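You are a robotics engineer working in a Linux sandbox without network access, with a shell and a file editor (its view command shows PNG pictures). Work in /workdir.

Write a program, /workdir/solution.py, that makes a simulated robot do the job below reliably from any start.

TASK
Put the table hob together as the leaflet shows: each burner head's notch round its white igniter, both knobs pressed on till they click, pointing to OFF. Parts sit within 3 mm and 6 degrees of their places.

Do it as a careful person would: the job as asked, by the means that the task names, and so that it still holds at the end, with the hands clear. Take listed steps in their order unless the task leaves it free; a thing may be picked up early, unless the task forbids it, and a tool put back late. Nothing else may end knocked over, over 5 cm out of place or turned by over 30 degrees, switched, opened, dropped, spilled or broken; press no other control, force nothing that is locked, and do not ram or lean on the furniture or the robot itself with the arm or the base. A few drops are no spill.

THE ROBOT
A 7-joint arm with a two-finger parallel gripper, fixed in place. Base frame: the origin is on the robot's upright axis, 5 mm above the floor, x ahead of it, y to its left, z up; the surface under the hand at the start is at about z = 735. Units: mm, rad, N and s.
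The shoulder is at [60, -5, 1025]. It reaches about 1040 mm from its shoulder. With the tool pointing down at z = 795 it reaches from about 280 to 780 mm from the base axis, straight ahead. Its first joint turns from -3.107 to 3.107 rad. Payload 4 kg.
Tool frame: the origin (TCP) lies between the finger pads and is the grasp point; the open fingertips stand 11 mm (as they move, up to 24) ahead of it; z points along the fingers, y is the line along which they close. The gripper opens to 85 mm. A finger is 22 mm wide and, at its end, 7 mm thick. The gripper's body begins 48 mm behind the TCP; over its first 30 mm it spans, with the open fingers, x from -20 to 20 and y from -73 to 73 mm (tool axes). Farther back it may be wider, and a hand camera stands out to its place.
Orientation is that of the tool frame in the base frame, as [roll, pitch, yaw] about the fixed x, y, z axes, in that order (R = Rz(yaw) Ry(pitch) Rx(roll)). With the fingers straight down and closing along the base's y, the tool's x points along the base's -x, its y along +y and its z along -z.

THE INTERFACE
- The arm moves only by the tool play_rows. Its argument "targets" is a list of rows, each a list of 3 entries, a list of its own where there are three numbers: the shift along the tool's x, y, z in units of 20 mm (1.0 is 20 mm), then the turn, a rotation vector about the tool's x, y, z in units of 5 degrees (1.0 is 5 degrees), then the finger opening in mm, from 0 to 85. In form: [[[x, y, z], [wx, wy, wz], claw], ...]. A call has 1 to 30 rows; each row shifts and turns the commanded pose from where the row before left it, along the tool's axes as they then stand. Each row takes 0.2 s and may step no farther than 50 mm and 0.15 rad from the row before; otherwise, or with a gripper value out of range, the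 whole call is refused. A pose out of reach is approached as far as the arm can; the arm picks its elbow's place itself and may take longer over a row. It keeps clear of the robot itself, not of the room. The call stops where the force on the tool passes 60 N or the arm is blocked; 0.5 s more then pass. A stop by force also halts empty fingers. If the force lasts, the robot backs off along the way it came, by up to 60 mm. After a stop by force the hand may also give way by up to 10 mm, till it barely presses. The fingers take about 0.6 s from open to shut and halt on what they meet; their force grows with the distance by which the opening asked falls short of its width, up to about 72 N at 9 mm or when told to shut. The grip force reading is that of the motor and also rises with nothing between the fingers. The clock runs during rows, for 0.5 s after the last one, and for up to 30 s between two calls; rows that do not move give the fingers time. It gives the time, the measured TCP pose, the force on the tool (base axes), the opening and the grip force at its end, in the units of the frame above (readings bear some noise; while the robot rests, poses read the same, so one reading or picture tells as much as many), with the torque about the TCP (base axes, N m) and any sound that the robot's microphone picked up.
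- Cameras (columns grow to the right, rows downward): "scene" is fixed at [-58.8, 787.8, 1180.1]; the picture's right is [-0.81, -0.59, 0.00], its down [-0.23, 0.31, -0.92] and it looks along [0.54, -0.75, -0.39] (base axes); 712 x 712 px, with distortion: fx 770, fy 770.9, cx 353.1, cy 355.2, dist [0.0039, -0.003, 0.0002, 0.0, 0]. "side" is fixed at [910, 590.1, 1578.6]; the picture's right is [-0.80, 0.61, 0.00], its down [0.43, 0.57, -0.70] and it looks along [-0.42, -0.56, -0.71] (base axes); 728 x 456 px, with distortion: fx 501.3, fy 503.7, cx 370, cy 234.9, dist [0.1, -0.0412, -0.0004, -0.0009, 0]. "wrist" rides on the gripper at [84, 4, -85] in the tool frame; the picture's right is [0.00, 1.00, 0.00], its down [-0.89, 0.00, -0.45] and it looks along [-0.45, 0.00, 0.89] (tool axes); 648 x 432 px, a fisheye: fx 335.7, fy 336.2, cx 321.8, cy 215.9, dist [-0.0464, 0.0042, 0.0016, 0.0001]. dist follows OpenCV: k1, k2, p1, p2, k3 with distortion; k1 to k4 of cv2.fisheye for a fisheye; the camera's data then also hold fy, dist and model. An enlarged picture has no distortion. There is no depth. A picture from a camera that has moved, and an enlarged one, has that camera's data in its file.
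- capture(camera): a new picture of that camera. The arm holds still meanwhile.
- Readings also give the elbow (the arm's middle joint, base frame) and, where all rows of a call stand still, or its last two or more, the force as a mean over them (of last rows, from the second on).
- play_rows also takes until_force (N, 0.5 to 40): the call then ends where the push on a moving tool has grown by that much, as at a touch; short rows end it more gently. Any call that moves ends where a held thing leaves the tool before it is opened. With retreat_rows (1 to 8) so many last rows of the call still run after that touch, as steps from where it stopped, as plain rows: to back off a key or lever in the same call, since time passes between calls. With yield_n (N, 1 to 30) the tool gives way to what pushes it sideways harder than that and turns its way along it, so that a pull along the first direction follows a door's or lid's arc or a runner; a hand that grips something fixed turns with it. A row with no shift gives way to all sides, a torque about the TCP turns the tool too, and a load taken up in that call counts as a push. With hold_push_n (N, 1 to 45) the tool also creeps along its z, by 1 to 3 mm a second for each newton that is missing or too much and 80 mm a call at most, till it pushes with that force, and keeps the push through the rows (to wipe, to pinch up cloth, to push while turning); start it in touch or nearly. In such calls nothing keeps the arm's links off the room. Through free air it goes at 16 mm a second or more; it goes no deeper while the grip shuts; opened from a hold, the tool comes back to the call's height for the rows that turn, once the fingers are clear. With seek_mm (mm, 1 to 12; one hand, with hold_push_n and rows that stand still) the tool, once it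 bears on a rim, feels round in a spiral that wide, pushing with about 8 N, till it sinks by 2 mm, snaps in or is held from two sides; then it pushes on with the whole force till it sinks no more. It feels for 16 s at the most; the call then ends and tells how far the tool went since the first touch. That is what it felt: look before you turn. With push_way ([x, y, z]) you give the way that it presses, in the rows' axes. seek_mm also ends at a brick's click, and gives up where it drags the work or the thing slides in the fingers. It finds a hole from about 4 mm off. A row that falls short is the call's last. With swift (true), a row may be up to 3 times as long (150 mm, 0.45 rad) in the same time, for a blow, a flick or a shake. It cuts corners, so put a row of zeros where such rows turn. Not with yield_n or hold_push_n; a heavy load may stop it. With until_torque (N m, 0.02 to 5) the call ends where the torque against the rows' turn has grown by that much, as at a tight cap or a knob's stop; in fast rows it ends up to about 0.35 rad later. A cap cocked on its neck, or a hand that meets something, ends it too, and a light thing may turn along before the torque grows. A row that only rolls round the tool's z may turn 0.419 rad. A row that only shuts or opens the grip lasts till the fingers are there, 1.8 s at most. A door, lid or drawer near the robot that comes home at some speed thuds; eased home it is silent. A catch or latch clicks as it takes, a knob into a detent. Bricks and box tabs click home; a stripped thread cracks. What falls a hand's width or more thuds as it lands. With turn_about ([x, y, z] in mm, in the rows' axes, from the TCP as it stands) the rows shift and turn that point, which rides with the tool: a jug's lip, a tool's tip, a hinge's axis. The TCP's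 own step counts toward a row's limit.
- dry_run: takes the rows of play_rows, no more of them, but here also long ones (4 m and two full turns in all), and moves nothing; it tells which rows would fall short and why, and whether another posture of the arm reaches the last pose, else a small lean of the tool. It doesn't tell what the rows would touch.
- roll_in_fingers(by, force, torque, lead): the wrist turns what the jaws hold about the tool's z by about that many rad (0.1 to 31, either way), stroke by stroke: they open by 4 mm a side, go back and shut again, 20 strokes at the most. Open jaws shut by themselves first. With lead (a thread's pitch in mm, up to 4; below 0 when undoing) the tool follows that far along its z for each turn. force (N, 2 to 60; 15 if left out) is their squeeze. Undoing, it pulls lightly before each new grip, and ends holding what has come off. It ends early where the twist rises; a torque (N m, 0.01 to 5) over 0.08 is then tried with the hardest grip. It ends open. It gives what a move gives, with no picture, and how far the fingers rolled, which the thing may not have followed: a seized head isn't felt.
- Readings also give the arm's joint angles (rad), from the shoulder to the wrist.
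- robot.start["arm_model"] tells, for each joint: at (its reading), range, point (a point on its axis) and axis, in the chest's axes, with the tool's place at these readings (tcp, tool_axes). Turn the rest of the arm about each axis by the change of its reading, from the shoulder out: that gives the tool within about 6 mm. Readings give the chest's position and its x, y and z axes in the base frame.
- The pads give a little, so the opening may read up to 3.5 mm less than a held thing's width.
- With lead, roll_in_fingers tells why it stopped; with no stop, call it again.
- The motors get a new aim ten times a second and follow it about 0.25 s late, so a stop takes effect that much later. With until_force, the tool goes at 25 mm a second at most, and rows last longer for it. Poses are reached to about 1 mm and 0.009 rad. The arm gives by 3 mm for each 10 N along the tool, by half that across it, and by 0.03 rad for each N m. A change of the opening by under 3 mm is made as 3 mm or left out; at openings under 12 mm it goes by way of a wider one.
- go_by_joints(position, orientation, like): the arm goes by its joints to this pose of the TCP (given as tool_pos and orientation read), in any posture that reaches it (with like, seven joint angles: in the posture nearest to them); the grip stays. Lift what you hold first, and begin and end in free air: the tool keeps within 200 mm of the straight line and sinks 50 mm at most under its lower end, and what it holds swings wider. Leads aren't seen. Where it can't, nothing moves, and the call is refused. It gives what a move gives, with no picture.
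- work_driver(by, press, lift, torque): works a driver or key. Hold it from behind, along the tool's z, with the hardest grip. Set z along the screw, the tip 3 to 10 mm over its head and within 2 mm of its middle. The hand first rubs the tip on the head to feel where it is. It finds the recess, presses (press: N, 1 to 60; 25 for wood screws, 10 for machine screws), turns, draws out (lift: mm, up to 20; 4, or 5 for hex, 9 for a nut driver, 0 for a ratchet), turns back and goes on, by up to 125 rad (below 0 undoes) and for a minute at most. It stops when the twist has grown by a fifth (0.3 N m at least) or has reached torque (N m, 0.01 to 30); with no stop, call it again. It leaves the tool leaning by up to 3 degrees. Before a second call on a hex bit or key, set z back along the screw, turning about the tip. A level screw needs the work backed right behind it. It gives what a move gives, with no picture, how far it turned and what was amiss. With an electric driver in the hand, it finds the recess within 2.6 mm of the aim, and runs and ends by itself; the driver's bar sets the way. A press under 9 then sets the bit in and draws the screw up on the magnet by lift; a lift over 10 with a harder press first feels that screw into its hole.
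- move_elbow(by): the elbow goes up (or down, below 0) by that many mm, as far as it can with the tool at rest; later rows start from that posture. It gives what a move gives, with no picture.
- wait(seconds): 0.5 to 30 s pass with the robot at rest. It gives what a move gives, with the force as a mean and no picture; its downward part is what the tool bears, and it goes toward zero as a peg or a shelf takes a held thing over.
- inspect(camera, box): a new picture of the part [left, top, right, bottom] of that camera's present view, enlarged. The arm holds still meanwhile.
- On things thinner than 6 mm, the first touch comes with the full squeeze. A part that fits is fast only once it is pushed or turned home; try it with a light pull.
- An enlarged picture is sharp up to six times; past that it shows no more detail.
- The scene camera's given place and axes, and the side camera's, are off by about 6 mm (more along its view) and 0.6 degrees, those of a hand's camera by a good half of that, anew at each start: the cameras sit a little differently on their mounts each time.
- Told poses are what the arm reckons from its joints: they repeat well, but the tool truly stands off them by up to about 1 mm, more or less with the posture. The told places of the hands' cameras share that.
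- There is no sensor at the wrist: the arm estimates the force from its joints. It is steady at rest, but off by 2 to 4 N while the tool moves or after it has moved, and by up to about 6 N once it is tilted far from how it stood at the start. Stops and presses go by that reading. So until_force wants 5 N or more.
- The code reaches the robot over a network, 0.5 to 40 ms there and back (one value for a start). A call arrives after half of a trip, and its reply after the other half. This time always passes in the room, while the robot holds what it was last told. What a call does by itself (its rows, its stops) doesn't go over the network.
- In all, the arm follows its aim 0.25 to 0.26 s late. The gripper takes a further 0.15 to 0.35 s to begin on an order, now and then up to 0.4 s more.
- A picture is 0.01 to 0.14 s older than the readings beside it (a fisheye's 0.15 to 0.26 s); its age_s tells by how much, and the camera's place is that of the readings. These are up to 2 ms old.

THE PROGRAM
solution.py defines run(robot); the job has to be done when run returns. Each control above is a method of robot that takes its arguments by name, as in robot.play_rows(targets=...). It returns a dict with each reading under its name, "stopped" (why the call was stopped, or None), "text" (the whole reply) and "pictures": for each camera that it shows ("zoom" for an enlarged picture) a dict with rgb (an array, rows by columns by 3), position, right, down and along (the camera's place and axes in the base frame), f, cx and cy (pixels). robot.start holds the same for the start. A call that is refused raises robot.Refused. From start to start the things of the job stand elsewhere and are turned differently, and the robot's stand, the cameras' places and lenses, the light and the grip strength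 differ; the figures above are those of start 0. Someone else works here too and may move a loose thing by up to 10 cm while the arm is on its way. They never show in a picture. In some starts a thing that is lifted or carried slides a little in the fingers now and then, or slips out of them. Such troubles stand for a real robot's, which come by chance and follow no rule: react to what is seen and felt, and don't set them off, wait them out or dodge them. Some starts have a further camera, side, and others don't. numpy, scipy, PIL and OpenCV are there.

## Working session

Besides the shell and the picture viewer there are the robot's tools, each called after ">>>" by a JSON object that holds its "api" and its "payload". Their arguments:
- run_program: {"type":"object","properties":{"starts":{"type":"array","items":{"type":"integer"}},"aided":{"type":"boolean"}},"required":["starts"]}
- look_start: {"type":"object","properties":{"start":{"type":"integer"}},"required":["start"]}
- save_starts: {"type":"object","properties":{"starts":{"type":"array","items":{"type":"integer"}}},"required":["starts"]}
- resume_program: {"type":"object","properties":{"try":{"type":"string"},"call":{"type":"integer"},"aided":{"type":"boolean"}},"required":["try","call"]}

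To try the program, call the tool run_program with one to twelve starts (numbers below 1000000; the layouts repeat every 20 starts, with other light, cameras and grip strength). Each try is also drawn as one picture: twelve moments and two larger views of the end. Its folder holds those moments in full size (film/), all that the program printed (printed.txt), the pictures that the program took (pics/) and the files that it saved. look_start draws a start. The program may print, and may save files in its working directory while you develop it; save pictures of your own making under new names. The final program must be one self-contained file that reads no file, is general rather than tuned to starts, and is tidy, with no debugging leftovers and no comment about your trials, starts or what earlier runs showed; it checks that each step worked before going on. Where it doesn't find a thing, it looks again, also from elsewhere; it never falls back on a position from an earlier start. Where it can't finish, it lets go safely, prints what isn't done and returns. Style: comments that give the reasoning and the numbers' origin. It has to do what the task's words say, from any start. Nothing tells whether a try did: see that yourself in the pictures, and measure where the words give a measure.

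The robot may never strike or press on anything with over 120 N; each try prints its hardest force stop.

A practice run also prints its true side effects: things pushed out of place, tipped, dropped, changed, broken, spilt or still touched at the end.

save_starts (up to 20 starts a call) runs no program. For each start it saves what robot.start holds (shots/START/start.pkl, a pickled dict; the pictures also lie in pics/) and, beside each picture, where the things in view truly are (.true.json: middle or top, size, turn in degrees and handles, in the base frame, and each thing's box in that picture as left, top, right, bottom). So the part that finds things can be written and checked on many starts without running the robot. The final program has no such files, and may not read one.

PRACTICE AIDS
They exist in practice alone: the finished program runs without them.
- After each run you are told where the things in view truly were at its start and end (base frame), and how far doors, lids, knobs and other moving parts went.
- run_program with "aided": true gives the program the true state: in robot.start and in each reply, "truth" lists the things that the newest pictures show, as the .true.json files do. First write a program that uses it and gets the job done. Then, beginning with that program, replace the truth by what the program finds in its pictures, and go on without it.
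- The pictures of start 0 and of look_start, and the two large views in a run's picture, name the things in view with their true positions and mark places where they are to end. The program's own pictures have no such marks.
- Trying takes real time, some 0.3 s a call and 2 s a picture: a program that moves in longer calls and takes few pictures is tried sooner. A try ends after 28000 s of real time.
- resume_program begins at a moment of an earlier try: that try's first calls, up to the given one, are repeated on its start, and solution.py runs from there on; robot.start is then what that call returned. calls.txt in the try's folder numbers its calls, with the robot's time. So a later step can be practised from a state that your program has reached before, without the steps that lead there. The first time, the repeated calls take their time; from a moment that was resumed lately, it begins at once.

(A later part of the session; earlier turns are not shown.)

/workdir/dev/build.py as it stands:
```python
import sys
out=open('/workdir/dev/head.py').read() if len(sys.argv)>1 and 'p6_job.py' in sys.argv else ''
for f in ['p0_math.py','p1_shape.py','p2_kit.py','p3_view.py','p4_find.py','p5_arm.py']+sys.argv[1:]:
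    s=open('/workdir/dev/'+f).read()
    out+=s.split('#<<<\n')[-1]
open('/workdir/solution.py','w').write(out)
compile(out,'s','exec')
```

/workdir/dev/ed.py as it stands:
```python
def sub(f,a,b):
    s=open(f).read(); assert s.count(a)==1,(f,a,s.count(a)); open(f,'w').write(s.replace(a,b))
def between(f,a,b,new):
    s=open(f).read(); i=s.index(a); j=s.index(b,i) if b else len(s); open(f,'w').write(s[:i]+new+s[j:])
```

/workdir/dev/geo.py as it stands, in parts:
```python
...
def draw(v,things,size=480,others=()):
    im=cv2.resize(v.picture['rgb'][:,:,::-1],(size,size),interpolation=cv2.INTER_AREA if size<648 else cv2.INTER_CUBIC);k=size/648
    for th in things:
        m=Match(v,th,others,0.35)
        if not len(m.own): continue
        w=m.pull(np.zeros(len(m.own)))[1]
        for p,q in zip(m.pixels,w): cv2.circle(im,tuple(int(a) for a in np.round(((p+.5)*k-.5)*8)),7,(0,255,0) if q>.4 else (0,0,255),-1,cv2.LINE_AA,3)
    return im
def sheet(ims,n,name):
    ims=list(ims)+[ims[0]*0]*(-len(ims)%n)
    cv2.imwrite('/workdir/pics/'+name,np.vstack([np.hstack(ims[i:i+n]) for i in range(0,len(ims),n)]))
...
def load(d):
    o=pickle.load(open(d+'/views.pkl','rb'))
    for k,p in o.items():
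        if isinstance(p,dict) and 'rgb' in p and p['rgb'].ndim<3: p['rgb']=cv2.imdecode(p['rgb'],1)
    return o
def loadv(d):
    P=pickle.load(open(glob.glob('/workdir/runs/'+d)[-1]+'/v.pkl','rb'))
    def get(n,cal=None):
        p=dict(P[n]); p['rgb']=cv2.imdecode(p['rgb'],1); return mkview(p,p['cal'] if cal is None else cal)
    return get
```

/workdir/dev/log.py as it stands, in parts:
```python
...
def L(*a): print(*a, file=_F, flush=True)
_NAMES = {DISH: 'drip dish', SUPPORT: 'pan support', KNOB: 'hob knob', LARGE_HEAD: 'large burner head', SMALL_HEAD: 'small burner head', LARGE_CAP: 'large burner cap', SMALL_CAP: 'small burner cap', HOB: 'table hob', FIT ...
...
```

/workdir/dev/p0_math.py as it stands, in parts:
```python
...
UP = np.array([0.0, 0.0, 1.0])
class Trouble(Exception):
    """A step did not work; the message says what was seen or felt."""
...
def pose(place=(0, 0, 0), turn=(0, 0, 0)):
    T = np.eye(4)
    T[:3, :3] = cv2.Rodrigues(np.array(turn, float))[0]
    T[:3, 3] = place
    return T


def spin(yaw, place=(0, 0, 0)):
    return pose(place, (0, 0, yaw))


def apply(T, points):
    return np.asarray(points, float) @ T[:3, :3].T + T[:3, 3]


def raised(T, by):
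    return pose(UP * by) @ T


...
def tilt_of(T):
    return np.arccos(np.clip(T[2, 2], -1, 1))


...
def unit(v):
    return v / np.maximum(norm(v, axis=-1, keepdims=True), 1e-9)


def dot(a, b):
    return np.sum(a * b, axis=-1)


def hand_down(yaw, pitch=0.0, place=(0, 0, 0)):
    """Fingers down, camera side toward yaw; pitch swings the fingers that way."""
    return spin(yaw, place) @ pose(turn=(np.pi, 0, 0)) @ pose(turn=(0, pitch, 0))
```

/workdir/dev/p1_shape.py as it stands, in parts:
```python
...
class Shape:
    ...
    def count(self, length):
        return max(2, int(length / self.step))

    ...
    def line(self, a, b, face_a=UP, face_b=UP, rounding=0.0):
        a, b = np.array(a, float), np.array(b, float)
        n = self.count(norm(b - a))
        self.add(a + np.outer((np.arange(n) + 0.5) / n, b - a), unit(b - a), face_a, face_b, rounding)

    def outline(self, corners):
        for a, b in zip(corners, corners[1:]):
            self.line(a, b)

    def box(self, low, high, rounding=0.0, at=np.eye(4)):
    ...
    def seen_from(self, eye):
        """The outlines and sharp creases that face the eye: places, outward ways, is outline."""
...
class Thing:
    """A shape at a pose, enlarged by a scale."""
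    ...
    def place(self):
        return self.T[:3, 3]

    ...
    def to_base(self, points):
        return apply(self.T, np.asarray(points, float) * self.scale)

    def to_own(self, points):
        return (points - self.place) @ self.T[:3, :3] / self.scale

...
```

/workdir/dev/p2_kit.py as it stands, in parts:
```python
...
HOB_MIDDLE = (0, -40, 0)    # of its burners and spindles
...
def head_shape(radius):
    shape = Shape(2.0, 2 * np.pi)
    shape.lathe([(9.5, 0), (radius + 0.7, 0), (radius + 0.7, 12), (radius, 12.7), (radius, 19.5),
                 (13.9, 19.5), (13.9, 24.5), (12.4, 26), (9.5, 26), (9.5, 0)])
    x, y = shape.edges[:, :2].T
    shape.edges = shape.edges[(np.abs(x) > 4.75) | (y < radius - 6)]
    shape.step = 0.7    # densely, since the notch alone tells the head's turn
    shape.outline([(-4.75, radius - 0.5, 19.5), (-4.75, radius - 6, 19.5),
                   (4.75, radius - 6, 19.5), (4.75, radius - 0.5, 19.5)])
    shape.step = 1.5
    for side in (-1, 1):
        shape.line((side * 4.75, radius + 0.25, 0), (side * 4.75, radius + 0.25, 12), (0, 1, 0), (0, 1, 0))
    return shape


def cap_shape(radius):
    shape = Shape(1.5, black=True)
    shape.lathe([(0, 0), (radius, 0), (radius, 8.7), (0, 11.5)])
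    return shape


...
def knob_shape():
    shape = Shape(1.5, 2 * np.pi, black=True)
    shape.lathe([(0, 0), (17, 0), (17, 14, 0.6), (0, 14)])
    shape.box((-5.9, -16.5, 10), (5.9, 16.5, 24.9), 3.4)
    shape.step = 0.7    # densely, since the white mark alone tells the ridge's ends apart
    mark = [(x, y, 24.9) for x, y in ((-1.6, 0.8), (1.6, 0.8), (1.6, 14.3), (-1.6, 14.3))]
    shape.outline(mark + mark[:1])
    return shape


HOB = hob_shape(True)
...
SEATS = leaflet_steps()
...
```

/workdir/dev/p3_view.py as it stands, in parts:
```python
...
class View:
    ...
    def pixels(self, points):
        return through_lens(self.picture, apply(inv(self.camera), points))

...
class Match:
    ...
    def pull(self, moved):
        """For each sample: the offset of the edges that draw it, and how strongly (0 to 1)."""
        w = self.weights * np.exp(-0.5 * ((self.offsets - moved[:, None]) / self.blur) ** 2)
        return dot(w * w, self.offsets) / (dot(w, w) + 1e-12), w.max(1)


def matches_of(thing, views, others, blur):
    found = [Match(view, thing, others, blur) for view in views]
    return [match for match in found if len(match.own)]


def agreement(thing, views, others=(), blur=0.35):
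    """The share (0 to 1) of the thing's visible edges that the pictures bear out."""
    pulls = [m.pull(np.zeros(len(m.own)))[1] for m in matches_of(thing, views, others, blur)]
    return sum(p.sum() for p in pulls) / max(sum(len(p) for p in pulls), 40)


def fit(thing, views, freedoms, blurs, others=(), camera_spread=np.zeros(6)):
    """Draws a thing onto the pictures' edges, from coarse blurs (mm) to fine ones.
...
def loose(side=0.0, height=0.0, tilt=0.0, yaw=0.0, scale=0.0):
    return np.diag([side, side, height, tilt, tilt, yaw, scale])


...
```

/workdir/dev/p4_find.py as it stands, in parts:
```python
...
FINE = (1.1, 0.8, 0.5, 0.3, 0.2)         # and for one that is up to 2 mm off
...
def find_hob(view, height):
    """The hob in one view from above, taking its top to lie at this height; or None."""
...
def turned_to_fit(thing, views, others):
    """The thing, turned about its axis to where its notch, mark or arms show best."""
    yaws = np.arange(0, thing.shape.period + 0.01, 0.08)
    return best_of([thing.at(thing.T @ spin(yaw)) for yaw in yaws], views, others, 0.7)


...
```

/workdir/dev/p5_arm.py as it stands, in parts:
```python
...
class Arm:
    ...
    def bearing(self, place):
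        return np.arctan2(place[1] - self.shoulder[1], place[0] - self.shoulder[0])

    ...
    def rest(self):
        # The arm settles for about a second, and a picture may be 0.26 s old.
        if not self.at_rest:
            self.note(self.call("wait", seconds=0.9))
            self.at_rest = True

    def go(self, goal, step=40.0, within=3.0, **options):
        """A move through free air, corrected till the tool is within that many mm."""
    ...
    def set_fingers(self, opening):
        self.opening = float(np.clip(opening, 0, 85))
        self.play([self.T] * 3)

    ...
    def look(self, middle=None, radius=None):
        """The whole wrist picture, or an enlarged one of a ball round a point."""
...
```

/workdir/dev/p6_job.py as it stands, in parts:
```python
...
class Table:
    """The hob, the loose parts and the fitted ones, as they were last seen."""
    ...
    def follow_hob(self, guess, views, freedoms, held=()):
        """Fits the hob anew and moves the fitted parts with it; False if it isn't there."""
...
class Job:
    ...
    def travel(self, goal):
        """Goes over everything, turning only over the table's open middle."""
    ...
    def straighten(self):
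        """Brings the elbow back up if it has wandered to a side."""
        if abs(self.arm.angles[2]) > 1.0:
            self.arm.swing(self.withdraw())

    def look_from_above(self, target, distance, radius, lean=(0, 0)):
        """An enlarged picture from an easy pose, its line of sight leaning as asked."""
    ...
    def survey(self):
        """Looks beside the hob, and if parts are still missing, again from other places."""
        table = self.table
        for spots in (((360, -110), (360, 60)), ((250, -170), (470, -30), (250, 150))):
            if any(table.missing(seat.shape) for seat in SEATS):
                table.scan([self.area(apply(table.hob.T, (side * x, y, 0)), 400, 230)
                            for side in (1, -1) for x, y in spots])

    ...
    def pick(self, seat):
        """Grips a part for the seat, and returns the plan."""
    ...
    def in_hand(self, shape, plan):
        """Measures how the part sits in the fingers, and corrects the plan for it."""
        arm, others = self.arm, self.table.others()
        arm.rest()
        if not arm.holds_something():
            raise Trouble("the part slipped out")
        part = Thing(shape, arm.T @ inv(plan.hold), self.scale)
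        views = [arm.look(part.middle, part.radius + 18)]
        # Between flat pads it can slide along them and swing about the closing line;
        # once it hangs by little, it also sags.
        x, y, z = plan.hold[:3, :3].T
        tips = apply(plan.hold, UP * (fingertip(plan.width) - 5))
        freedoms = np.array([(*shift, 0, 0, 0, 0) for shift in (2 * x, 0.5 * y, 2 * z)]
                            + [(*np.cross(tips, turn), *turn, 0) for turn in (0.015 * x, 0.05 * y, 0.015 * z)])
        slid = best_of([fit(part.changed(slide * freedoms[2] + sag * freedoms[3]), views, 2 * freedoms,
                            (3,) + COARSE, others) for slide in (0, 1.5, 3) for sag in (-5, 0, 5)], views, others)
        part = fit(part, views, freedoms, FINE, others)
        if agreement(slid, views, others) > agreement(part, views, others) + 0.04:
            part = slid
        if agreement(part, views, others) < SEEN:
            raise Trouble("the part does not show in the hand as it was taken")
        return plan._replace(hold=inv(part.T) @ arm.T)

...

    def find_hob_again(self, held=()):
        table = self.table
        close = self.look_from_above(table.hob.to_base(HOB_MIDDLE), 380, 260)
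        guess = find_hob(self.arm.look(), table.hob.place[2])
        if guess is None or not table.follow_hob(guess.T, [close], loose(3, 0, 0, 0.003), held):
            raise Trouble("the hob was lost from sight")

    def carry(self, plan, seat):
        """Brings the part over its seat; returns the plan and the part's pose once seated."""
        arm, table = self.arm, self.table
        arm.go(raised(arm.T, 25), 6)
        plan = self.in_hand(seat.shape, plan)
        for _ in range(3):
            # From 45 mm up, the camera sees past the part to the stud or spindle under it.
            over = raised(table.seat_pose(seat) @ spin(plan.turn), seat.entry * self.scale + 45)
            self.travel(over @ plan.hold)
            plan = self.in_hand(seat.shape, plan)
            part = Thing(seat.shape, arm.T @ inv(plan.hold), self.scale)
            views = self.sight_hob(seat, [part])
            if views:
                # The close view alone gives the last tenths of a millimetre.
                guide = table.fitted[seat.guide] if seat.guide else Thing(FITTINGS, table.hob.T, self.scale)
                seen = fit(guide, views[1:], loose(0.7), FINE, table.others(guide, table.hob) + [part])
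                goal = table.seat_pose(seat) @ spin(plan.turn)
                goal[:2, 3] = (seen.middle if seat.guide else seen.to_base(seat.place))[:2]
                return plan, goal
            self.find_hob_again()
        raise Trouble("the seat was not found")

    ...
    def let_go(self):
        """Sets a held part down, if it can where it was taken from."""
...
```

View /workdir/pics/o.jpg

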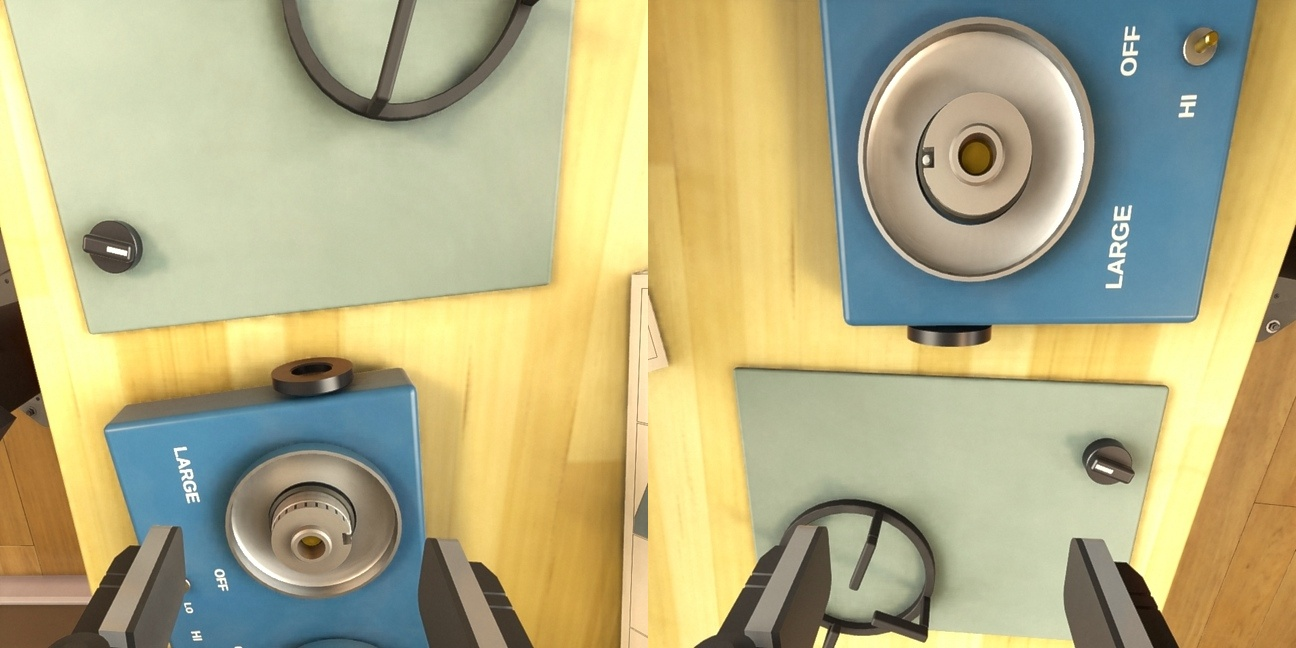

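```bash
cd /workdir/dev; python3 - <<'EOF'
from ed import *
J='p6_job.py'
sub('p4_find.py','''    yaws = np.arange(0, thing.shape.period + 0.01, 0.08)
''','''    steps = round(thing.shape.period / 0.16)
    yaws = 0.08 * np.arange(-steps, steps + 1)
''')
sub(J,'''        part = fit(part, views, freedoms, FINE, others)
''','''        slid = fit(turned_to_fit(slid, views, others), views, freedoms, FINE, others)   # or it rolls
        part = fit(part, views, freedoms, FINE, others)
''')
between(J,'    def find_hob_again','    def carry','''    def find_hob_again(self):
        """Looks for the hob from above: where it was, and failing that, all round."""
        table = self.table
        views = [self.look_from_above(table.hob.to_base(HOB_MIDDLE), 330, 190)]
        if not table.follow_hob(table.hob.T, views, loose(3)):
            guess = find_hob(self.arm.look(), table.hob.place[2])
            views = [self.look_from_above(guess.to_base(HOB_MIDDLE), 330, 190)] if guess else []
            if not (views and table.follow_hob(guess.T, views, loose(3, 0, 0, 0.01))):
                raise Trouble("the hob was lost from sight")

''')
EOF
cat > drop.py <<'EOF'
#<<<


# ===== harness: tumble parts and record views =====
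def _drops(self):
    arm, table = self.arm, self.table
    rng = np.random.default_rng(int(abs(table.hob.place[0]) * 10))
    self.survey(); out = []
    for i in (2, 3, 4, 5, 8, 9, int(rng.integers(2)), 6 + int(rng.integers(2))):
        seat = SEATS[i]
        try:
            self.straighten()
            plan = self.pick(seat); arm.go(raised(arm.T, 25), 6)
            side = np.sign(seat.place[0]); r = seat.shape.radius
            y = {2: 50, 3: 50, 4: -25, 5: -25, 8: -95, 9: -95}.get(i, -30)
            kind = rng.integers(3) if r < 40 else 0
            x = side * (179 + rng.uniform(0.1, 0.7) * r) if kind == 0 else side * (150 if kind == 1 else 240)
            if r > 40: x, y = side * rng.uniform(100, 200), rng.uniform(-80, 30)
            goal = table.hob.T @ spin(plan.turn, np.array([x, y, 60]) * self.scale) @ plan.hold
            if kind: goal = hand_down(arm.bearing(goal[:3, 3]), 1.1, goal[:3, 3])
            self.travel(goal); arm.rest()
            self.load = None; arm.set_fingers(85); arm.rest()
            middle = np.append(arm.T[:2, 3], table.top + 40); n = len(_S['views'])
            arm.go(raised(arm.T, 60))
            for k in range(4):
                self.look_from_above(middle, 330, 170, 0.45 * (table.hob.T @ spin((k + 0.5) * np.pi / 2))[:2, 0])
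                ts = [t for t in _S['truth'] if t['name'] == _NAMES[seat.shape]]
                t = min(ts, key=lambda t: norm(middle - t['centre'])) if ts else dict(centre=middle, tilt=-1)
                arm.look(np.array(t['centre']), r + 20)
            L('DROP', i, n, middle.round(), t['centre'], t['tilt'])
            out.append((i, n, middle, t, [(SEATS.index(next(s for s in SEATS if s.shape is o.shape)), o.T) for o in table.loose]))
            table.fitted[seat] = Thing(seat.shape, pose(np.array(t['centre']) - UP * 60), self.scale)
        except Trouble as e:
            print(e); self.let_go()
    pickle.dump((table.hob.T, self.scale, out), open('drops.pkl', 'wb'))
Job.run = _drops
EOF
python3 build.py p6_job.py log.py drop.py
```

```text
(no output)
```

>>> {"api": "run_program", "payload": {"starts": [6,8,10,13], "aided": true}}

```text
start 6: the program ran to its end; ended at 713 s after 437 calls; force stops 0; side effects: hob cap small was dropped, not set down; picture: runs/012_start6/film.png
truly, at the start (base frame, mm): table hob middle [522.0, -24.0, 785.0], turned -105.0 degrees; drip dish middle [489.0, 349.0, 762.0], turned 70.0 degrees; large burner head middle [688.0, 220.0, 767.0], turned 158.0 degrees; large burner cap middle [554.0, 236.0, 760.0], turned 4.0 degrees; pan support middle [628.0, 367.0, 782.0], turned -143.0 degrees; drip dish middle [386.0, -395.0, 762.0], turned -52.0 degrees; small burner head middle [600.0, -332.0, 767.0], turned 147.0 degrees; small burner cap middle [532.0, -295.0, 760.0], turned -164.0 degrees; pan support middle [646.0, -490.0, 779.0], turned 75.0 degrees; hob knob middle [412.0, 255.0, 767.0], turned -139.0 degrees; hob knob middle [397.0, -291.0, 767.0], turned 159.0 degrees; parts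 board middle [503.0, -372.0, 751.0], turned -97.0 degrees
truly, at the end (base frame, mm): table hob middle [522.0, -24.0, 785.0], turned -105.0 degrees; drip dish middle [489.0, 349.0, 762.0], turned 70.0 degrees; large burner head middle [647.0, 181.0, 760.0], turned 89.0 degrees; large burner cap middle [554.0, 237.0, 760.0], turned 4.0 degrees; pan support middle [628.0, 367.0, 782.0], turned -143.0 degrees; drip dish middle [438.0, -98.0, 812.0], turned -25.0 degrees; small burner head middle [600.0, -332.0, 767.0], turned 147.0 degrees; small burner cap middle [468.0, -230.0, 757.0], turned 101.0 degrees; pan support middle [497.0, -140.0, 840.0], turned 165.0 degrees; hob knob middle [412.0, 255.0, 767.0], turned -139.0 degrees; hob knob middle [435.0, 218.0, 767.0], turned -16.0 degrees; parts board middle [503.0, -372.0, 751.0], turned -97.0 degrees; table hob leaflet middle [860.0, -81.0, 875.0], turned -87.0 degrees
the arm fell short of a pose
the arm fell short of a pose
the arm fell short of a pose
The hob is put together.

start 8: the program ran to its end; ended at 665 s after 381 calls; force stops 0; side effects: none; picture: runs/012_start8/film.png
truly, at the start (base frame, mm): table hob middle [505.0, 105.0, 769.0], turned -57.0 degrees; drip dish middle [184.0, 508.0, 745.0], turned -149.0 degrees; large burner head middle [509.0, 460.0, 743.0], turned -160.0 degrees; large burner cap middle [299.0, 362.0, 744.0], turned 33.0 degrees; pan support middle [356.0, 599.0, 764.0], turned -167.0 degrees; drip dish middle [706.0, -286.0, 745.0], turned -87.0 degrees; small burner head middle [766.0, -34.0, 751.0], turned 92.0 degrees; small burner cap middle [592.0, -199.0, 744.0], turned -39.0 degrees; pan support middle [871.0, -124.0, 764.0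], turned -122.0 degrees; hob knob middle [240.0, 306.0, 750.0], turned 10.0 degrees; hob knob middle [573.0, -132.0, 750.0], turned -118.0 degrees; parts board middle [723.0, -147.0, 734.0], turned -54.0 degrees
truly, at the end (base frame, mm): table hob middle [505.0, 105.0, 769.0], turned -57.0 degrees; drip dish middle [186.0, 508.0, 745.0], turned -147.0 degrees; large burner head middle [511.0, 458.0, 743.0], turned -161.0 degrees; large burner cap middle [302.0, 364.0, 744.0], turned 33.0 degrees; pan support middle [357.0, 601.0, 764.0], turned -166.0 degrees; drip dish middle [645.0, -73.0, 769.0], turned -129.0 degrees; small burner head middle [765.0, -33.0, 751.0], turned 81.0 degrees; small burner cap middle [579.0, -216.0, 741.0], turned -39.0 degrees; pan support middle [651.0, -81.0, 790.0], turned -102.0 degrees; hob knob middle [245.0, 305.0, 750.0], turned 12.0 degrees; hob knob middle [294.0, 283.0, 742.0], turned -11.0 degrees; parts board middle [723.0, -147.0, 734.0], turned -54.0 degrees; table hob leaflet middle [819.0, 299.0, 859.0], turned -62.0 degrees
the arm fell short of a pose
the arm fell short of a pose
the arm fell short of a pose
the arm was stopped (stopped in row 2: the held thing left the tool; the commanded pose is now the measured one)
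the arm fell short of a pose
The hob is put together.

start 10: the program ran to its end; ended at 710 s after 461 calls; force stops 0; side effects: hob cap large was dropped, not set down; picture: runs/012_start10/film.png
truly, at the start (base frame, mm): table hob middle [538.0, 225.0, 778.0], turned -63.0 degrees; drip dish middle [234.0, 580.0, 754.0], turned 96.0 degrees; large burner head middle [466.0, 463.0, 759.0], turned 18.0 degrees; large burner cap middle [366.0, 446.0, 752.0], turned 22.0 degrees; pan support middle [462.0, 679.0, 771.0], turned 47.0 degrees; drip dish middle [588.0, -220.0, 754.0], turned 130.0 degrees; small burner head middle [753.0, 78.0, 759.0], turned -141.0 degrees; small burner cap middle [522.0, -73.0, 752.0], turned 155.0 degrees; pan support middle [788.0, -64.0, 774.0], turned 100.0 degrees; hob knob middle [287.0, 435.0, 759.0], turned -36.0 degrees; hob knob middle [585.0, -16.0, 759.0], turned 20.0 degrees
truly, at the end (base frame, mm): table hob middle [538.0, 225.0, 778.0], turned -63.0 degrees; drip dish middle [476.0, 388.0, 804.0], turned 79.0 degrees; large burner head middle [502.0, 434.0, 767.0], turned -39.0 degrees; large burner cap middle [434.0, 418.0, 750.0], turned 57.0 degrees; pan support middle [462.0, 679.0, 771.0], turned 47.0 degrees; drip dish middle [588.0, -220.0, 754.0], turned 130.0 degrees; small burner head middle [831.0, 145.0, 759.0], turned 28.0 degrees; small burner cap middle [676.0, 16.0, 752.0], turned 150.0 degrees; pan support middle [649.0, 15.0, 798.0], turned 118.0 degrees; hob knob middle [292.0, 436.0, 762.0], turned 23.0 degrees; hob knob middle [528.0, -10.0, 751.0], turned 72.0 degrees; parts board middle [687.0, -77.0, 742.0], turned -60.0 degrees; table hob leaflet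 middle [860.0, 310.0, 863.0], turned -57.0 degrees
the arm fell short of a pose
The hob is put together.

start 13: the program ran to its end; ended at 453 s after 254 calls; force stops 0; side effects: none; picture: runs/012_start13/film.png
truly, at the start (base frame, mm): table hob middle [437.0, 136.0, 777.0], turned -57.0 degrees; drip dish middle [208.0, 454.0, 751.0], turned -104.0 degrees; large burner head middle [455.0, 429.0, 757.0], turned 70.0 degrees; large burner cap middle [344.0, 377.0, 749.0], turned 55.0 degrees; pan support middle [357.0, 596.0, 770.0], turned 5.0 degrees; drip dish middle [534.0, -276.0, 751.0], turned -39.0 degrees; small burner head middle [709.0, 24.0, 749.0], turned 128.0 degrees; small burner cap middle [533.0, -109.0, 749.0], turned -100.0 degrees; pan support middle [691.0, -188.0, 772.0], turned -154.0 degrees; hob knob middle [208.0, 307.0, 753.0], turned -32.0 degrees; hob knob middle [431.0, -142.0, 748.0], turned 163.0 degrees; parts board middle [631.0, -170.0, 740.0], turned -65.0 degrees; table hob leaflet middle [765.0, 239.0, 863.0], turned -57.0 degrees
truly, at the end (base frame, mm): 
the arm fell short of a pose
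the arm fell short of a pose
the arm fell short of a pose
the arm fell short of a pose
the robot refused go_by_joints (it found no way there; nothing moved)
the robot refused go_by_joints (it found no way there; nothing moved)
the robot refused go_by_joints (it found no way there; nothing moved)
The hob is put together.
```

```bash
cd /workdir/runs; grep -H DROP 012*/log.txt | cut -c1-130; grep -h -B4 'fell short' 012_start13/log.txt 012_start6/log.txt | cut -c1-150 | head -50; grep -B8 -m1 refused 012_start13/log.txt | cut -c1-150
```

```text
012_start10/log.txt:DROP 2 23 [492. 460. 778.] [502.0, 434.0, 767.0] 110
012_start10/log.txt:DROP 3 34 [705.  46. 778.] [831.0, 145.0, 759.0] 90
012_start10/log.txt:DROP 4 45 [447. 390. 778.] [433.0, 418.0, 750.0] 167
012_start10/log.txt:DROP 8 65 [376. 403. 778.] [292.0, 436.0, 762.0] 90
012_start10/log.txt:DROP 9 76 [554.  27. 778.] [528.0, -10.0, 751.0] 132
012_start10/log.txt:DROP 0 87 [514. 347. 778.] [476.0, 388.0, 804.0] 3
012_start10/log.txt:DROP 7 98 [586.  87. 778.] [649.0, 15.0, 798.0] 23
012_start13/log.txt:DROP 5 32 [536. -32. 776.] [536.4 -32.  775.8] -1
012_start6/log.txt:DROP 2 23 [628. 129. 788.] [647.0, 181.0, 760.0] 176
012_start6/log.txt:DROP 5 40 [ 472. -187.  788.] [468.0, -230.0, 757.0] 165
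012_start6/log.txt:DROP 8 51 [498. 157. 788.] [435.0, 218.0, 767.0] 0
012_start6/log.txt:DROP 1 69 [456. -52. 788.] [439.0, -99.0, 812.0] 4
012_start6/log.txt:DROP 7 80 [ 461. -154.  788.] [497.0, -140.0, 840.0] 11
012_start8/log.txt:DROP 8 35 [346. 214. 770.] [294.0, 283.0, 742.0] 0
012_start8/log.txt:DROP 1 49 [578.  67. 770.] [584.0, 11.0, 807.0] 15
012_start8/log.txt:DROP 7 60 [588. -40. 770.] [651.0, -81.0, 790.0] 23
    #74 play_rows {} z=868.8 F=[0.2, -3.1, -1.8] w=56.4 g=26.0  {'out of reach, approached as far as the arm can': 'row 1 (row 1: joint 6, 7 at its en
    #75 play_rows {} z=868.4 F=[0.0, -3.2, -2.2] w=56.4 g=26.1  {'out of reach, approached as far as the arm can': 'row 1 (row 1: joint 6, 7 at its en
    #76 play_rows {} z=868.4 F=[-0.4, -2.6, -1.3] w=56.4 g=26.3  {'out of reach, approached as far as the arm can': 'row 1 (row 1: joint 6, 7 at its e
    #77 play_rows {} z=868.2 F=[0.1, -2.4, -1.4] w=56.4 g=26.4  {'out of reach, approached as far as the arm can': 'row 1 (row 1: joint 6, 7 at its en
!! the arm fell short of a pose
--
    #113 play_rows {} z=871.3 F=[0.4, -0.3, 0.8] w=42.9 g=19.1  {'out of reach, approached as far as the arm can': 'row 1 (row 1: joint 6, 7 at its en
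    #114 play_rows {} z=870.0 F=[-0.4, -1.4, 0.7] w=42.9 g=17.9  {'out of reach, approached as far as the arm can': 'row 1 (row 1: joint 6, 7 at its e
    #115 play_rows {} z=870.1 F=[-0.4, -1.0, 1.3] w=42.9 g=19.0  {'out of reach, approached as far as the arm can': 'row 1 (row 1: joint 6, 7 at its e
    #116 play_rows {} z=870.1 F=[0.2, -1.0, 1.7] w=42.9 g=18.1  {'out of reach, approached as far as the arm can': 'row 1 (row 1: joint 6, 7 at its en
!! the arm fell short of a pose
--
    #148 play_rows {} z=868.6 F=[1.8, 0.0, 0.4] w=58.5 g=22.8  {'out of reach, approached as far as the arm can': 'row 8 (row 8: joint 6, 7 at its end
    #149 play_rows {} z=868.3 F=[1.8, -0.6, 0.7] w=58.5 g=22.3  {'out of reach, approached as far as the arm can': 'row 1 (row 1: joint 6, 7 at its en
    #150 play_rows {} z=868.1 F=[3.0, -1.6, 0.6] w=58.5 g=22.2  {'out of reach, approached as far as the arm can': 'row 1 (row 1: joint 6, 7 at its en
    #151 play_rows {} z=868.6 F=[2.5, -2.0, 1.0] w=58.5 g=22.8  {'out of reach, approached as far as the arm can': 'row 1 (row 1: joint 6, 7 at its en
!! the arm fell short of a pose
--
    #230 play_rows {} z=888.4 F=[-0.8, 1.4, 1.3] w=12.0 g=21.2  {'out of reach, approached as far as the arm can': 'row 6 (row 6: joint 4 at its end (
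    #231 play_rows {} z=888.3 F=[-1.4, 2.3, 0.9] w=12.0 g=21.5  {'out of reach, approached as far as the arm can': 'row 1 (row 1: joint 4 at its end (
    #232 play_rows {} z=888.8 F=[-2.0, 2.9, 1.1] w=12.0 g=21.1  {'out of reach, approached as far as the arm can': 'row 1 (row 1: joint 4 at its end (
    #233 play_rows {} z=888.9 F=[-2.2, 2.5, 0.5] w=12.0 g=21.2  {'out of reach, approached as far as the arm can': 'row 1 (row 1: joint 4 at its end (
!! the arm fell short of a pose
--
    #119 play_rows {} z=875.6 F=[-0.5, -3.0, 0.7] w=39.6 g=44.5  {'out of reach, approached as far as the arm can': 'row 1 (row 1: joint 6, 7 at its e
    #120 play_rows {} z=875.3 F=[-0.1, -3.0, 1.2] w=39.6 g=44.1  {'out of reach, approached as far as the arm can': 'row 1 (row 1: joint 6, 7 at its e
    #121 play_rows {} z=875.1 F=[0.1, -3.5, -0.6] w=39.6 g=43.8  {'out of reach, approached as far as the arm can': 'row 1 (row 1: joint 6, 7 at its e
    #122 play_rows {} z=875.5 F=[-0.3, -1.6, -1.1] w=39.6 g=44.0  {'out of reach, approached as far as the arm can': 'row 1 (row 1: joint 6, 7 at its 
!! the arm fell short of a pose
--
    #156 play_rows {} z=872.6 F=[-0.5, -1.6, 1.7] w=53.6 g=64.7  {'out of reach, approached as far as the arm can': 'row 1 (row 1: joint 6, 7 at its e
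    #157 play_rows {} z=872.1 F=[0.1, -3.3, -0.9] w=53.6 g=64.9  {'out of reach, approached as far as the arm can': 'row 1 (row 1: joint 6, 7 at its e
    #158 play_rows {} z=871.5 F=[-0.8, -1.3, 2.0] w=53.6 g=64.6  {'out of reach, approached as far as the arm can': 'row 1 (row 1: joint 6, 7 at its e
    #159 play_rows {} z=871.0 F=[0.7, -3.3, 0.3] w=53.6 g=65.5  {'out of reach, approached as far as the arm can': 'row 1 (row 1: joint 6, 7 at its en
!! the arm fell short of a pose
--
    #313 play_rows {} z=890.0 F=[1.4, -2.4, 3.9] w=11.2 g=61.8  {'out of reach, approached as far as the arm can': 'row 9 (row 9: joint 6, 7 at its en
    #314 play_rows {} z=889.9 F=[-1.4, -4.6, 1.4] w=11.2 g=62.1  {'out of reach, approached as far as the arm can': 'row 1 (row 1: joint 6, 7 at its e
    #315 play_rows {} z=889.6 F=[-1.5, -3.6, 1.7] w=11.2 g=61.8  {'out of reach, approached as far as the arm can': 'row 1 (row 1: joint 6, 7 at its e
    #316 play_rows {} z=889.0 F=[-1.8, -3.9, 2.5] w=11.2 g=61.7  {'out of reach, approached as far as the arm can': 'row 1 (row 1: joint 6, 7 at its e
!! the arm fell short of a pose
    #231 play_rows {} z=888.3 F=[-1.4, 2.3, 0.9] w=12.0 g=21.5  {'out of reach, approached as far as the arm can': 'row 1 (row 1: joint 4 at its end (
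    #232 play_rows {} z=888.8 F=[-2.0, 2.9, 1.1] w=12.0 g=21.1  {'out of reach, approached as far as the arm can': 'row 1 (row 1: joint 4 at its end (
    #233 play_rows {} z=888.9 F=[-2.2, 2.5, 0.5] w=12.0 g=21.2  {'out of reach, approached as far as the arm can': 'row 1 (row 1: joint 4 at its end (
!! the arm fell short of a pose
    #234 play_rows twist [0.391, 0.768, -1.372, 2.098, -2.152, -1.19, 1.876] [203.7, 307.6, 879.2]
    #236 play_rows {'until_force': 9} z=781.6 F=[-1.4, -0.3, 3.0] w=12.0 g=21.3  
  lowered [-0.2  0.2 -0.3 -0.   0.1  0.1]
    #238 play_rows {} z=780.4 F=[-1.6, -0.7, 1.4] w=26.1 g=0.1  
!! the robot refused go_by_joints (it found no way there; nothing moved)
```

```bash
cd /workdir/dev; python3 - <<'EOF'
from geo import *
ims=[]
for d,ns in (('012_start10',(23,34,45,65,76)),('012_start6',(23,40))):
    g=loadv(d)
    for n in ns: ims+=[draw(g(n+1+2*k),[],240) for k in range(4)]
g=loadv('012_start13'); ims+=[draw(g(32+2*k),[],240) for k in range(4)]
sheet(ims,8,'o.jpg')
EOF
```

```text
(no output)
```

View /workdir/pics/o.jpg

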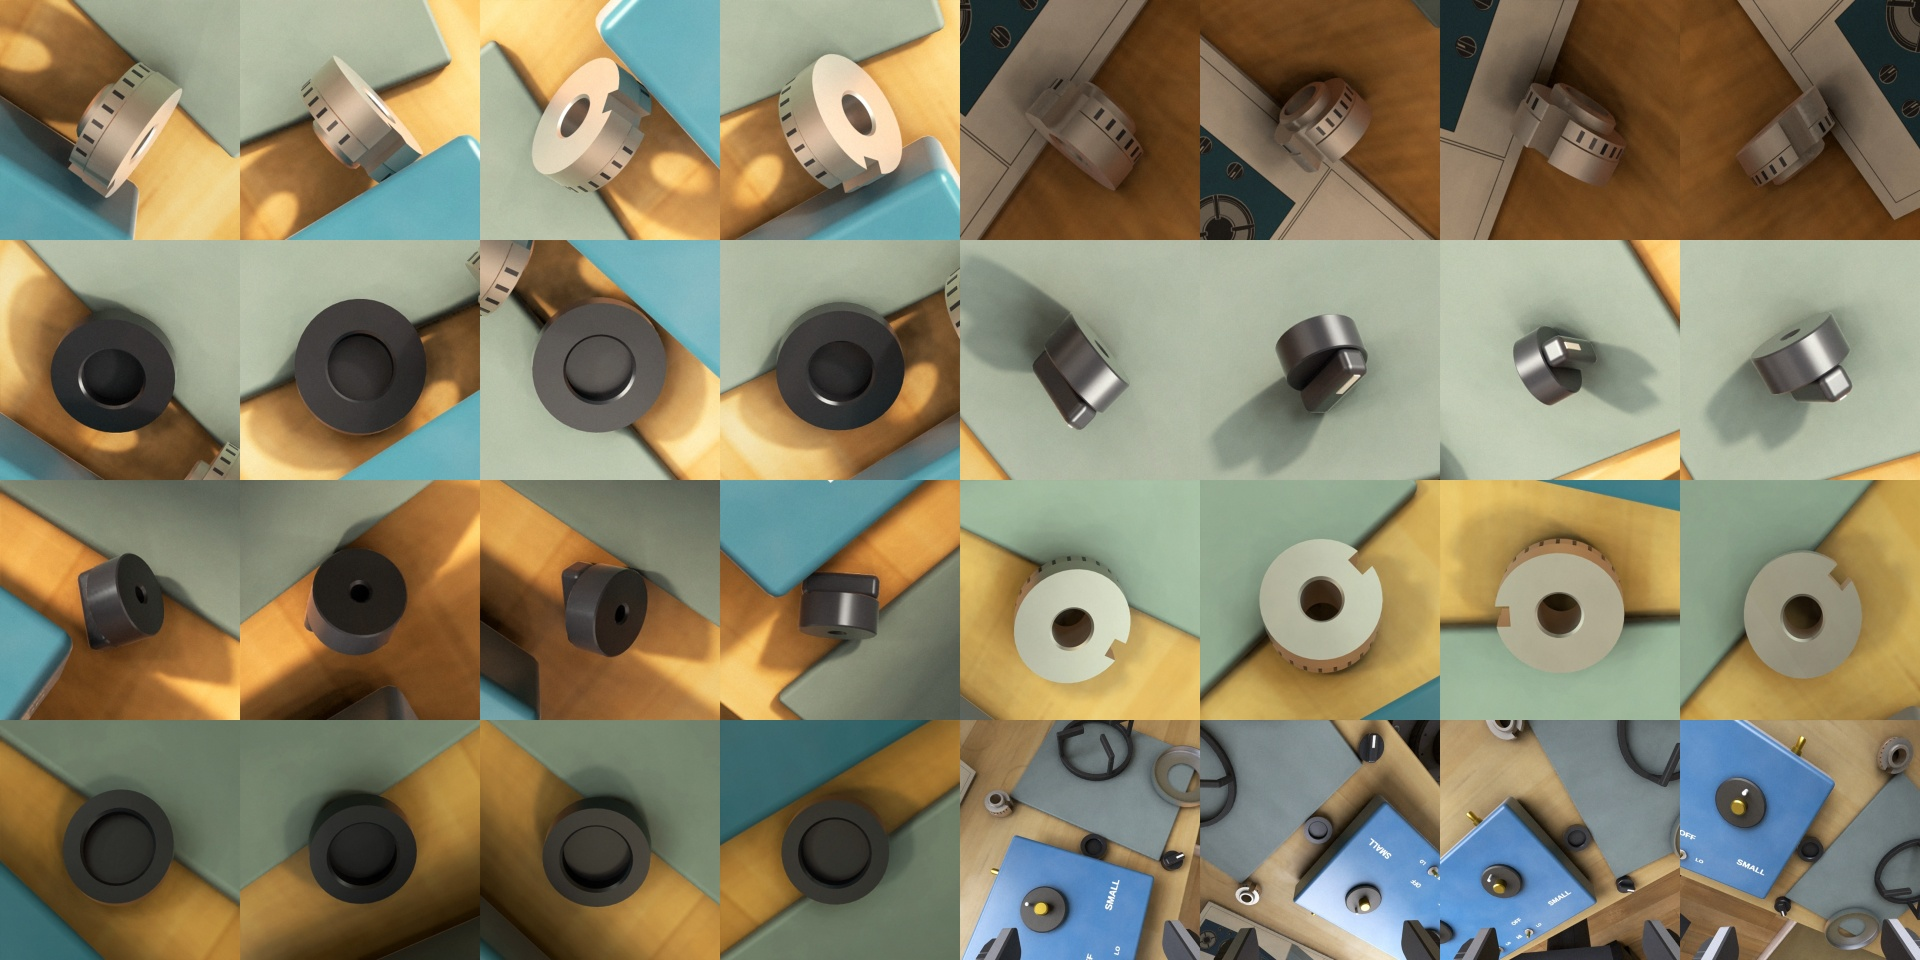

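```bash
cd /workdir/dev; python3 - <<'EOF'
from ed import *
S='p1_shape.py';K='p2_kit.py'
between(S,'    def outline','    def box','''    def outline(self, corners, face=UP):
        for a, b in zip(corners, corners[1:]):
            self.line(a, b, face, face)

    def bore(self, radius):
        """The mouth of a hole in the underside."""
        turns = np.linspace(0, 2 * np.pi, max(9, self.count(np.pi * radius)))
        self.outline([apply(spin(turn), (radius, 0, 0)) for turn in turns], -UP)

''')
between(K,'    shape.step = 0.7    # densely, since the notch','    shape.step = 1.5','''    shape.bore(10.2)
    shape.step = 0.7    # densely, since the notch alone tells the head's turn
    notch = [(-4.75, radius - 0.5), (-4.75, radius - 6), (4.75, radius - 6), (4.75, radius - 0.5)]
    shape.outline([(*corner, 19.5) for corner in notch])
    shape.outline([(*corner, 0) for corner in notch], -UP)
''')
sub(K,'''(radius, 8.7), (0, 11.5)])
''','''(radius, 8.7), (0, 11.5)])
    shape.bore(15.1)
''')
sub(K,'''    shape.box((-5.9''','''    shape.bore(3.7)
    shape.box((-5.9''')
sub('p3_view.py','''def agreement(thing, views, others=(), blur=0.35):
    """The share (0 to 1) of the thing's visible edges that the pictures bear out."""
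    pulls = [m.pull(np.zeros(len(m.own)))[1] for m in matches_of(thing, views, others, blur)]
    return sum(p.sum() for p in pulls) / max(sum(len(p) for p in pulls), 40)
''','''def borne_out(thing, views, others, blur):
    """For each visible edge sample: how clearly (0 to 1) its picture has an edge there."""
    matches = matches_of(thing, views, others, blur)
    return np.concatenate([[]] + [match.pull(np.zeros(len(match.own)))[1] for match in matches])


def agreement(thing, views, others=(), blur=0.35):
    """The share (0 to 1) of the thing's visible edges that the pictures bear out."""
    samples = borne_out(thing, views, others, blur)
    return samples.sum() / max(len(samples), 40)


def evidence(thing, views, others=(), blur=0.35):
    """Like agreement, but a pose that explains more edges wins; chance bears out under 0.3."""
    return np.sum(borne_out(thing, views, others, blur) - 0.3)
''')
s=open('p4_find.py').read()
s+='''

ATTITUDES = [pose(turn=turn) for turn in Rotation.random(500, random_state=0).as_rotvec()]


def centred(shape, scale, T):
    """A thing whose middle, rather than its underside, lies at a pose."""
    return Thing(shape, T @ pose(-UP * shape.height * scale / 2), scale)


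@lru_cache(maxsize=None)
def stencils(shape):
    """The ways of a shape's edges in each attitude, drawn with a radius of 12 pixels."""
    drawn = []
    for T in ATTITUDES:
        thing = centred(shape, 12 / shape.radius, T)
        own, out, _ = shape.seen_from(thing.to_own(-1e4 * UP))
        columns, rows = np.round(thing.to_base(own)[:, :2] + 17).astype(int).T
        angle = 2 * np.arctan2(out @ T[1, :3], out @ T[0, :3])
        stencil = np.zeros((35, 35, 2), np.float32)
        stencil[rows, columns] = np.column_stack([np.cos(angle), np.sin(angle)])
        stencil = cv2.GaussianBlur(stencil, (0, 0), 0.6)
        drawn.append(stencil / norm(stencil))
    return drawn


def sightings(view, shape, scale, distances, count):
    """The likeliest poses of a part that may lie any way up, at different spots of a view."""
    xx, xy, yy, _ = np.moveaxis(view.tensor, -1, 0)
    ways = np.dstack([xx - yy, 2 * xy]) / (xx + yy + 9 * view.faint ** 2)[..., None].astype(np.float32)
    lens, peaks = view.picture, []
    for distance in distances:
        shrink = 12 * distance / (shape.radius * scale * lens["f"])
        field = cv2.resize(ways, None, None, shrink, shrink, cv2.INTER_AREA) / shrink
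        # Seen edge-on, a part looks like any straight edge, so those attitudes are left out.
        scores = np.array([cv2.matchTemplate(field, stencil, cv2.TM_CCORR) * (abs(T[2, 2]) > 0.25)
                           for stencil, T in zip(stencils(shape), ATTITUDES)])
        best = scores.max(0)
        for row, column in np.argwhere(best == cv2.dilate(best, np.ones((13, 13)))):
            pixel = (np.array([column, row]) + 17.5) / shrink - 0.5
            ray = np.append((pixel - (lens["cx"], lens["cy"])) / lens["f"], 1)
            peaks.append((best[row, column], ray, distance, ATTITUDES[scores[:, row, column].argmax()]))
    found, rays = [], []
    for _, ray, distance, T in sorted(peaks, key=lambda peak: -peak[0]):
        if len(found) < count and sum(norm(ray - other) * distance < shape.radius for other in rays) < 2:
            rays.append(ray)
            found.append(centred(shape, scale, view.camera @ pose(ray * distance, np.cross(UP, unit(ray))) @ T))
    return found
'''
open('p4_find.py','w').write(s)
EOF
cat > t13.py <<'EOF'
import sys,time
from geo import *
from p6_job import *
def drops():
    for d in ('012_start10','012_start6','012_start8','012_start13'):
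        try: H,sc,out=pickle.load(open(f'/workdir/runs/{d}/drops.pkl','rb'))
        except: continue
        g=loadv(d)
        for i,n,middle,t,ls in out:
            tab=Table(Thing(HOB,H,sc)); tab.loose=[Thing(SEATS[k].shape,T,sc) for k,T in ls]
            yield f'{d[9:]}:{i}',SEATS[i].shape,sc,tab,[g(n+2*k) for k in range(4)],[g(n+1+2*k) for k in range(4)],t
if __name__=='__main__':
  for j,(nm,sh,sc,tab,V,C,t) in enumerate(drops()):
    if j%2!=int(sys.argv[1]): continue
    t0=time.time(); o=''
    for v in V:
        S=sightings(v,sh,sc,np.geomspace(250,420,7),16)
        ray=unit(t['centre']-v.eye); e=[norm(np.cross(s.middle-v.eye,ray)) for s in S]
        k=[i for i in range(len(S)) if e[i]<.35*sh.radius]
        o+=' | '+' '.join(f'#{i} d{dot(S[i].middle-t["centre"],ray):.0f} t{np.degrees(tilt_of(S[i].T)):.0f}' for i in k[:2])
    print(nm,t['tilt'],f'{time.time()-t0:.0f}s',o,flush=True)
EOF
export OMP_NUM_THREADS=1 OPENBLAS_NUM_THREADS=1; python3 t13.py 0 > /tmp/a 2>&1 & python3 t13.py 1 > /tmp/b 2>&1; wait; cat /tmp/a /tmp/b
```

```text
Traceback (most recent call last):
  File "/workdir/dev/t13.py", line 17, in <module>
    S=sightings(v,sh,sc,np.geomspace(250,420,7),16)
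  File "/workdir/dev/p4_find.py", line 154, in sightings
    scores = np.array([cv2.matchTemplate(field, stencil, cv2.TM_CCORR) * (abs(T[2, 2]) > 0.25)
                       ~~~~~~~~~~~~~~~~~^^^^^^^^^^^^^^^^^^^^^^^^^^^^^^
cv2.error: OpenCV(4.12.0) /io/opencv/modules/imgproc/src/templmatch.cpp:1168: error: (-215:Assertion failed) (depth == CV_8U || depth == CV_32F) && type == _templ.type() && _img.dims() <= 2 in function 'matchTemplate'

Traceback (most recent call last):
  File "/workdir/dev/t13.py", line 17, in <module>
    S=sightings(v,sh,sc,np.geomspace(250,420,7),16)
  File "/workdir/dev/p4_find.py", line 154, in sightings
    scores = np.array([cv2.matchTemplate(field, stencil, cv2.TM_CCORR) * (abs(T[2, 2]) > 0.25)
                       ~~~~~~~~~~~~~~~~~^^^^^^^^^^^^^^^^^^^^^^^^^^^^^^
cv2.error: OpenCV(4.12.0) /io/opencv/modules/imgproc/src/templmatch.cpp:1168: error: (-215:Assertion failed) (depth == CV_8U || depth == CV_32F) && type == _templ.type() && _img.dims() <= 2 in function 'matchTemplate'
```

```bash
cd /workdir/dev; python3 - <<'EOF'
from ed import *
F='p4_find.py'
sub(F,"[..., None].astype(np.float32)","[..., None]")
sub(F,"""cv2.INTER_AREA) / shrink
""","""cv2.INTER_AREA) / shrink
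        field = np.pad(field.astype(np.float32), ((17, 17), (17, 17), (0, 0)))
""")
sub(F,"+ 17.5) / shrink","+ 0.5) / shrink")
EOF
export OMP_NUM_THREADS=1 OPENBLAS_NUM_THREADS=1; python3 t13.py 0 > /tmp/a 2>&1 & python3 t13.py 1 > /tmp/b 2>&1; wait; cat /tmp/a /tmp/b
```

```text
Still running in the background as job /tmp/bash_jobs.1000/91c433aa6cd5 (pid 4072).
```

```bash
sleep 30; cat /tmp/a /tmp/b
```

```text
10:2 110 58s  |  |  | #9 d-27 t108 #15 d1 t108 | #8 d13 t75 #9 d-45 t72
10:4 167 52s  | #2 d-2 t169 #3 d-30 t160 | #2 d-0 t154 #5 d-31 t145 | #3 d-7 t137 #5 d-37 t126 | #1 d-9 t170 #3 d22 t158
10:9 132 148s  | #10 d7 t136 | #2 d-21 t135 | #3 d-20 t127 #10 d11 t132 | #4 d-73 t97 #13 d16 t104
10:7 23 17s  | #0 d-16 t18 #1 d16 t18 | #0 d10 t134 #1 d35 t156 | #0 d15 t147 #1 d-6 t145 | #0 d-15 t91 #1 d15 t91
6:5 165 106s  | #0 d1 t155 #2 d-29 t155 | #1 d3 t173 #3 d-26 t162 | #2 d-25 t167 #3 d4 t176 | #0 d-10 t147 #1 d-39 t157
6:1 4 22s  | #0 d-8 t68 #1 d22 t9 | #0 d6 t19 #1 d-19 t10 | #0 d-0 t39 #1 d-23 t52 | #0 d-1 t6 #1 d29 t11
8:8 0 155s  | #0 d-13 t10 #2 d-38 t160 |  | #1 d-22 t31 #5 d11 t14 | #0 d-15 t1 #2 d-43 t1
8:7 23 17s  | #0 d20 t99 #1 d-9 t91 | #0 d4 t23 #1 d33 t131 | #0 d8 t138 #1 d40 t146 | #0 d-9 t101 #1 d17 t104
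10:3 90 100s  |  |  | #6 d-31 t89 #10 d-59 t89 | 
10:8 90 148s  | #4 d50 t49 #7 d20 t35 | #0 d9 t92 #4 d44 t41 |  | 
10:0 3 19s  | #0 d12 t174 #1 d-13 t7 | #0 d-5 t7 #1 d23 t33 | #0 d-7 t72 #1 d22 t113 | #0 d-15 t47 #1 d12 t35
6:2 176 73s  | #1 d-21 t164 #3 d10 t7 | #1 d2 t153 #5 d-30 t174 | #8 d12 t4 #10 d47 t18 | #3 d-26 t174 #5 d1 t36
6:8 0 161s  | #3 d-38 t153 #5 d-13 t23 | #2 d6 t9 #3 d-25 t17 | #6 d-8 t12 | #2 d-11 t29 #4 d-95 t30
6:7 11 18s  | #2 d4 t3 #3 d28 t5 | #1 d25 t126 #2 d-1 t15 | #1 d-29 t133 | 
8:1 15 20s  | #0 d-11 t16 #1 d16 t5 | #0 d-4 t24 #1 d17 t140 | #0 d-19 t55 #1 d4 t42 | #1 d-0 t21 #3 d-28 t21
13:5 -1 68s  |  |  |  | 
```

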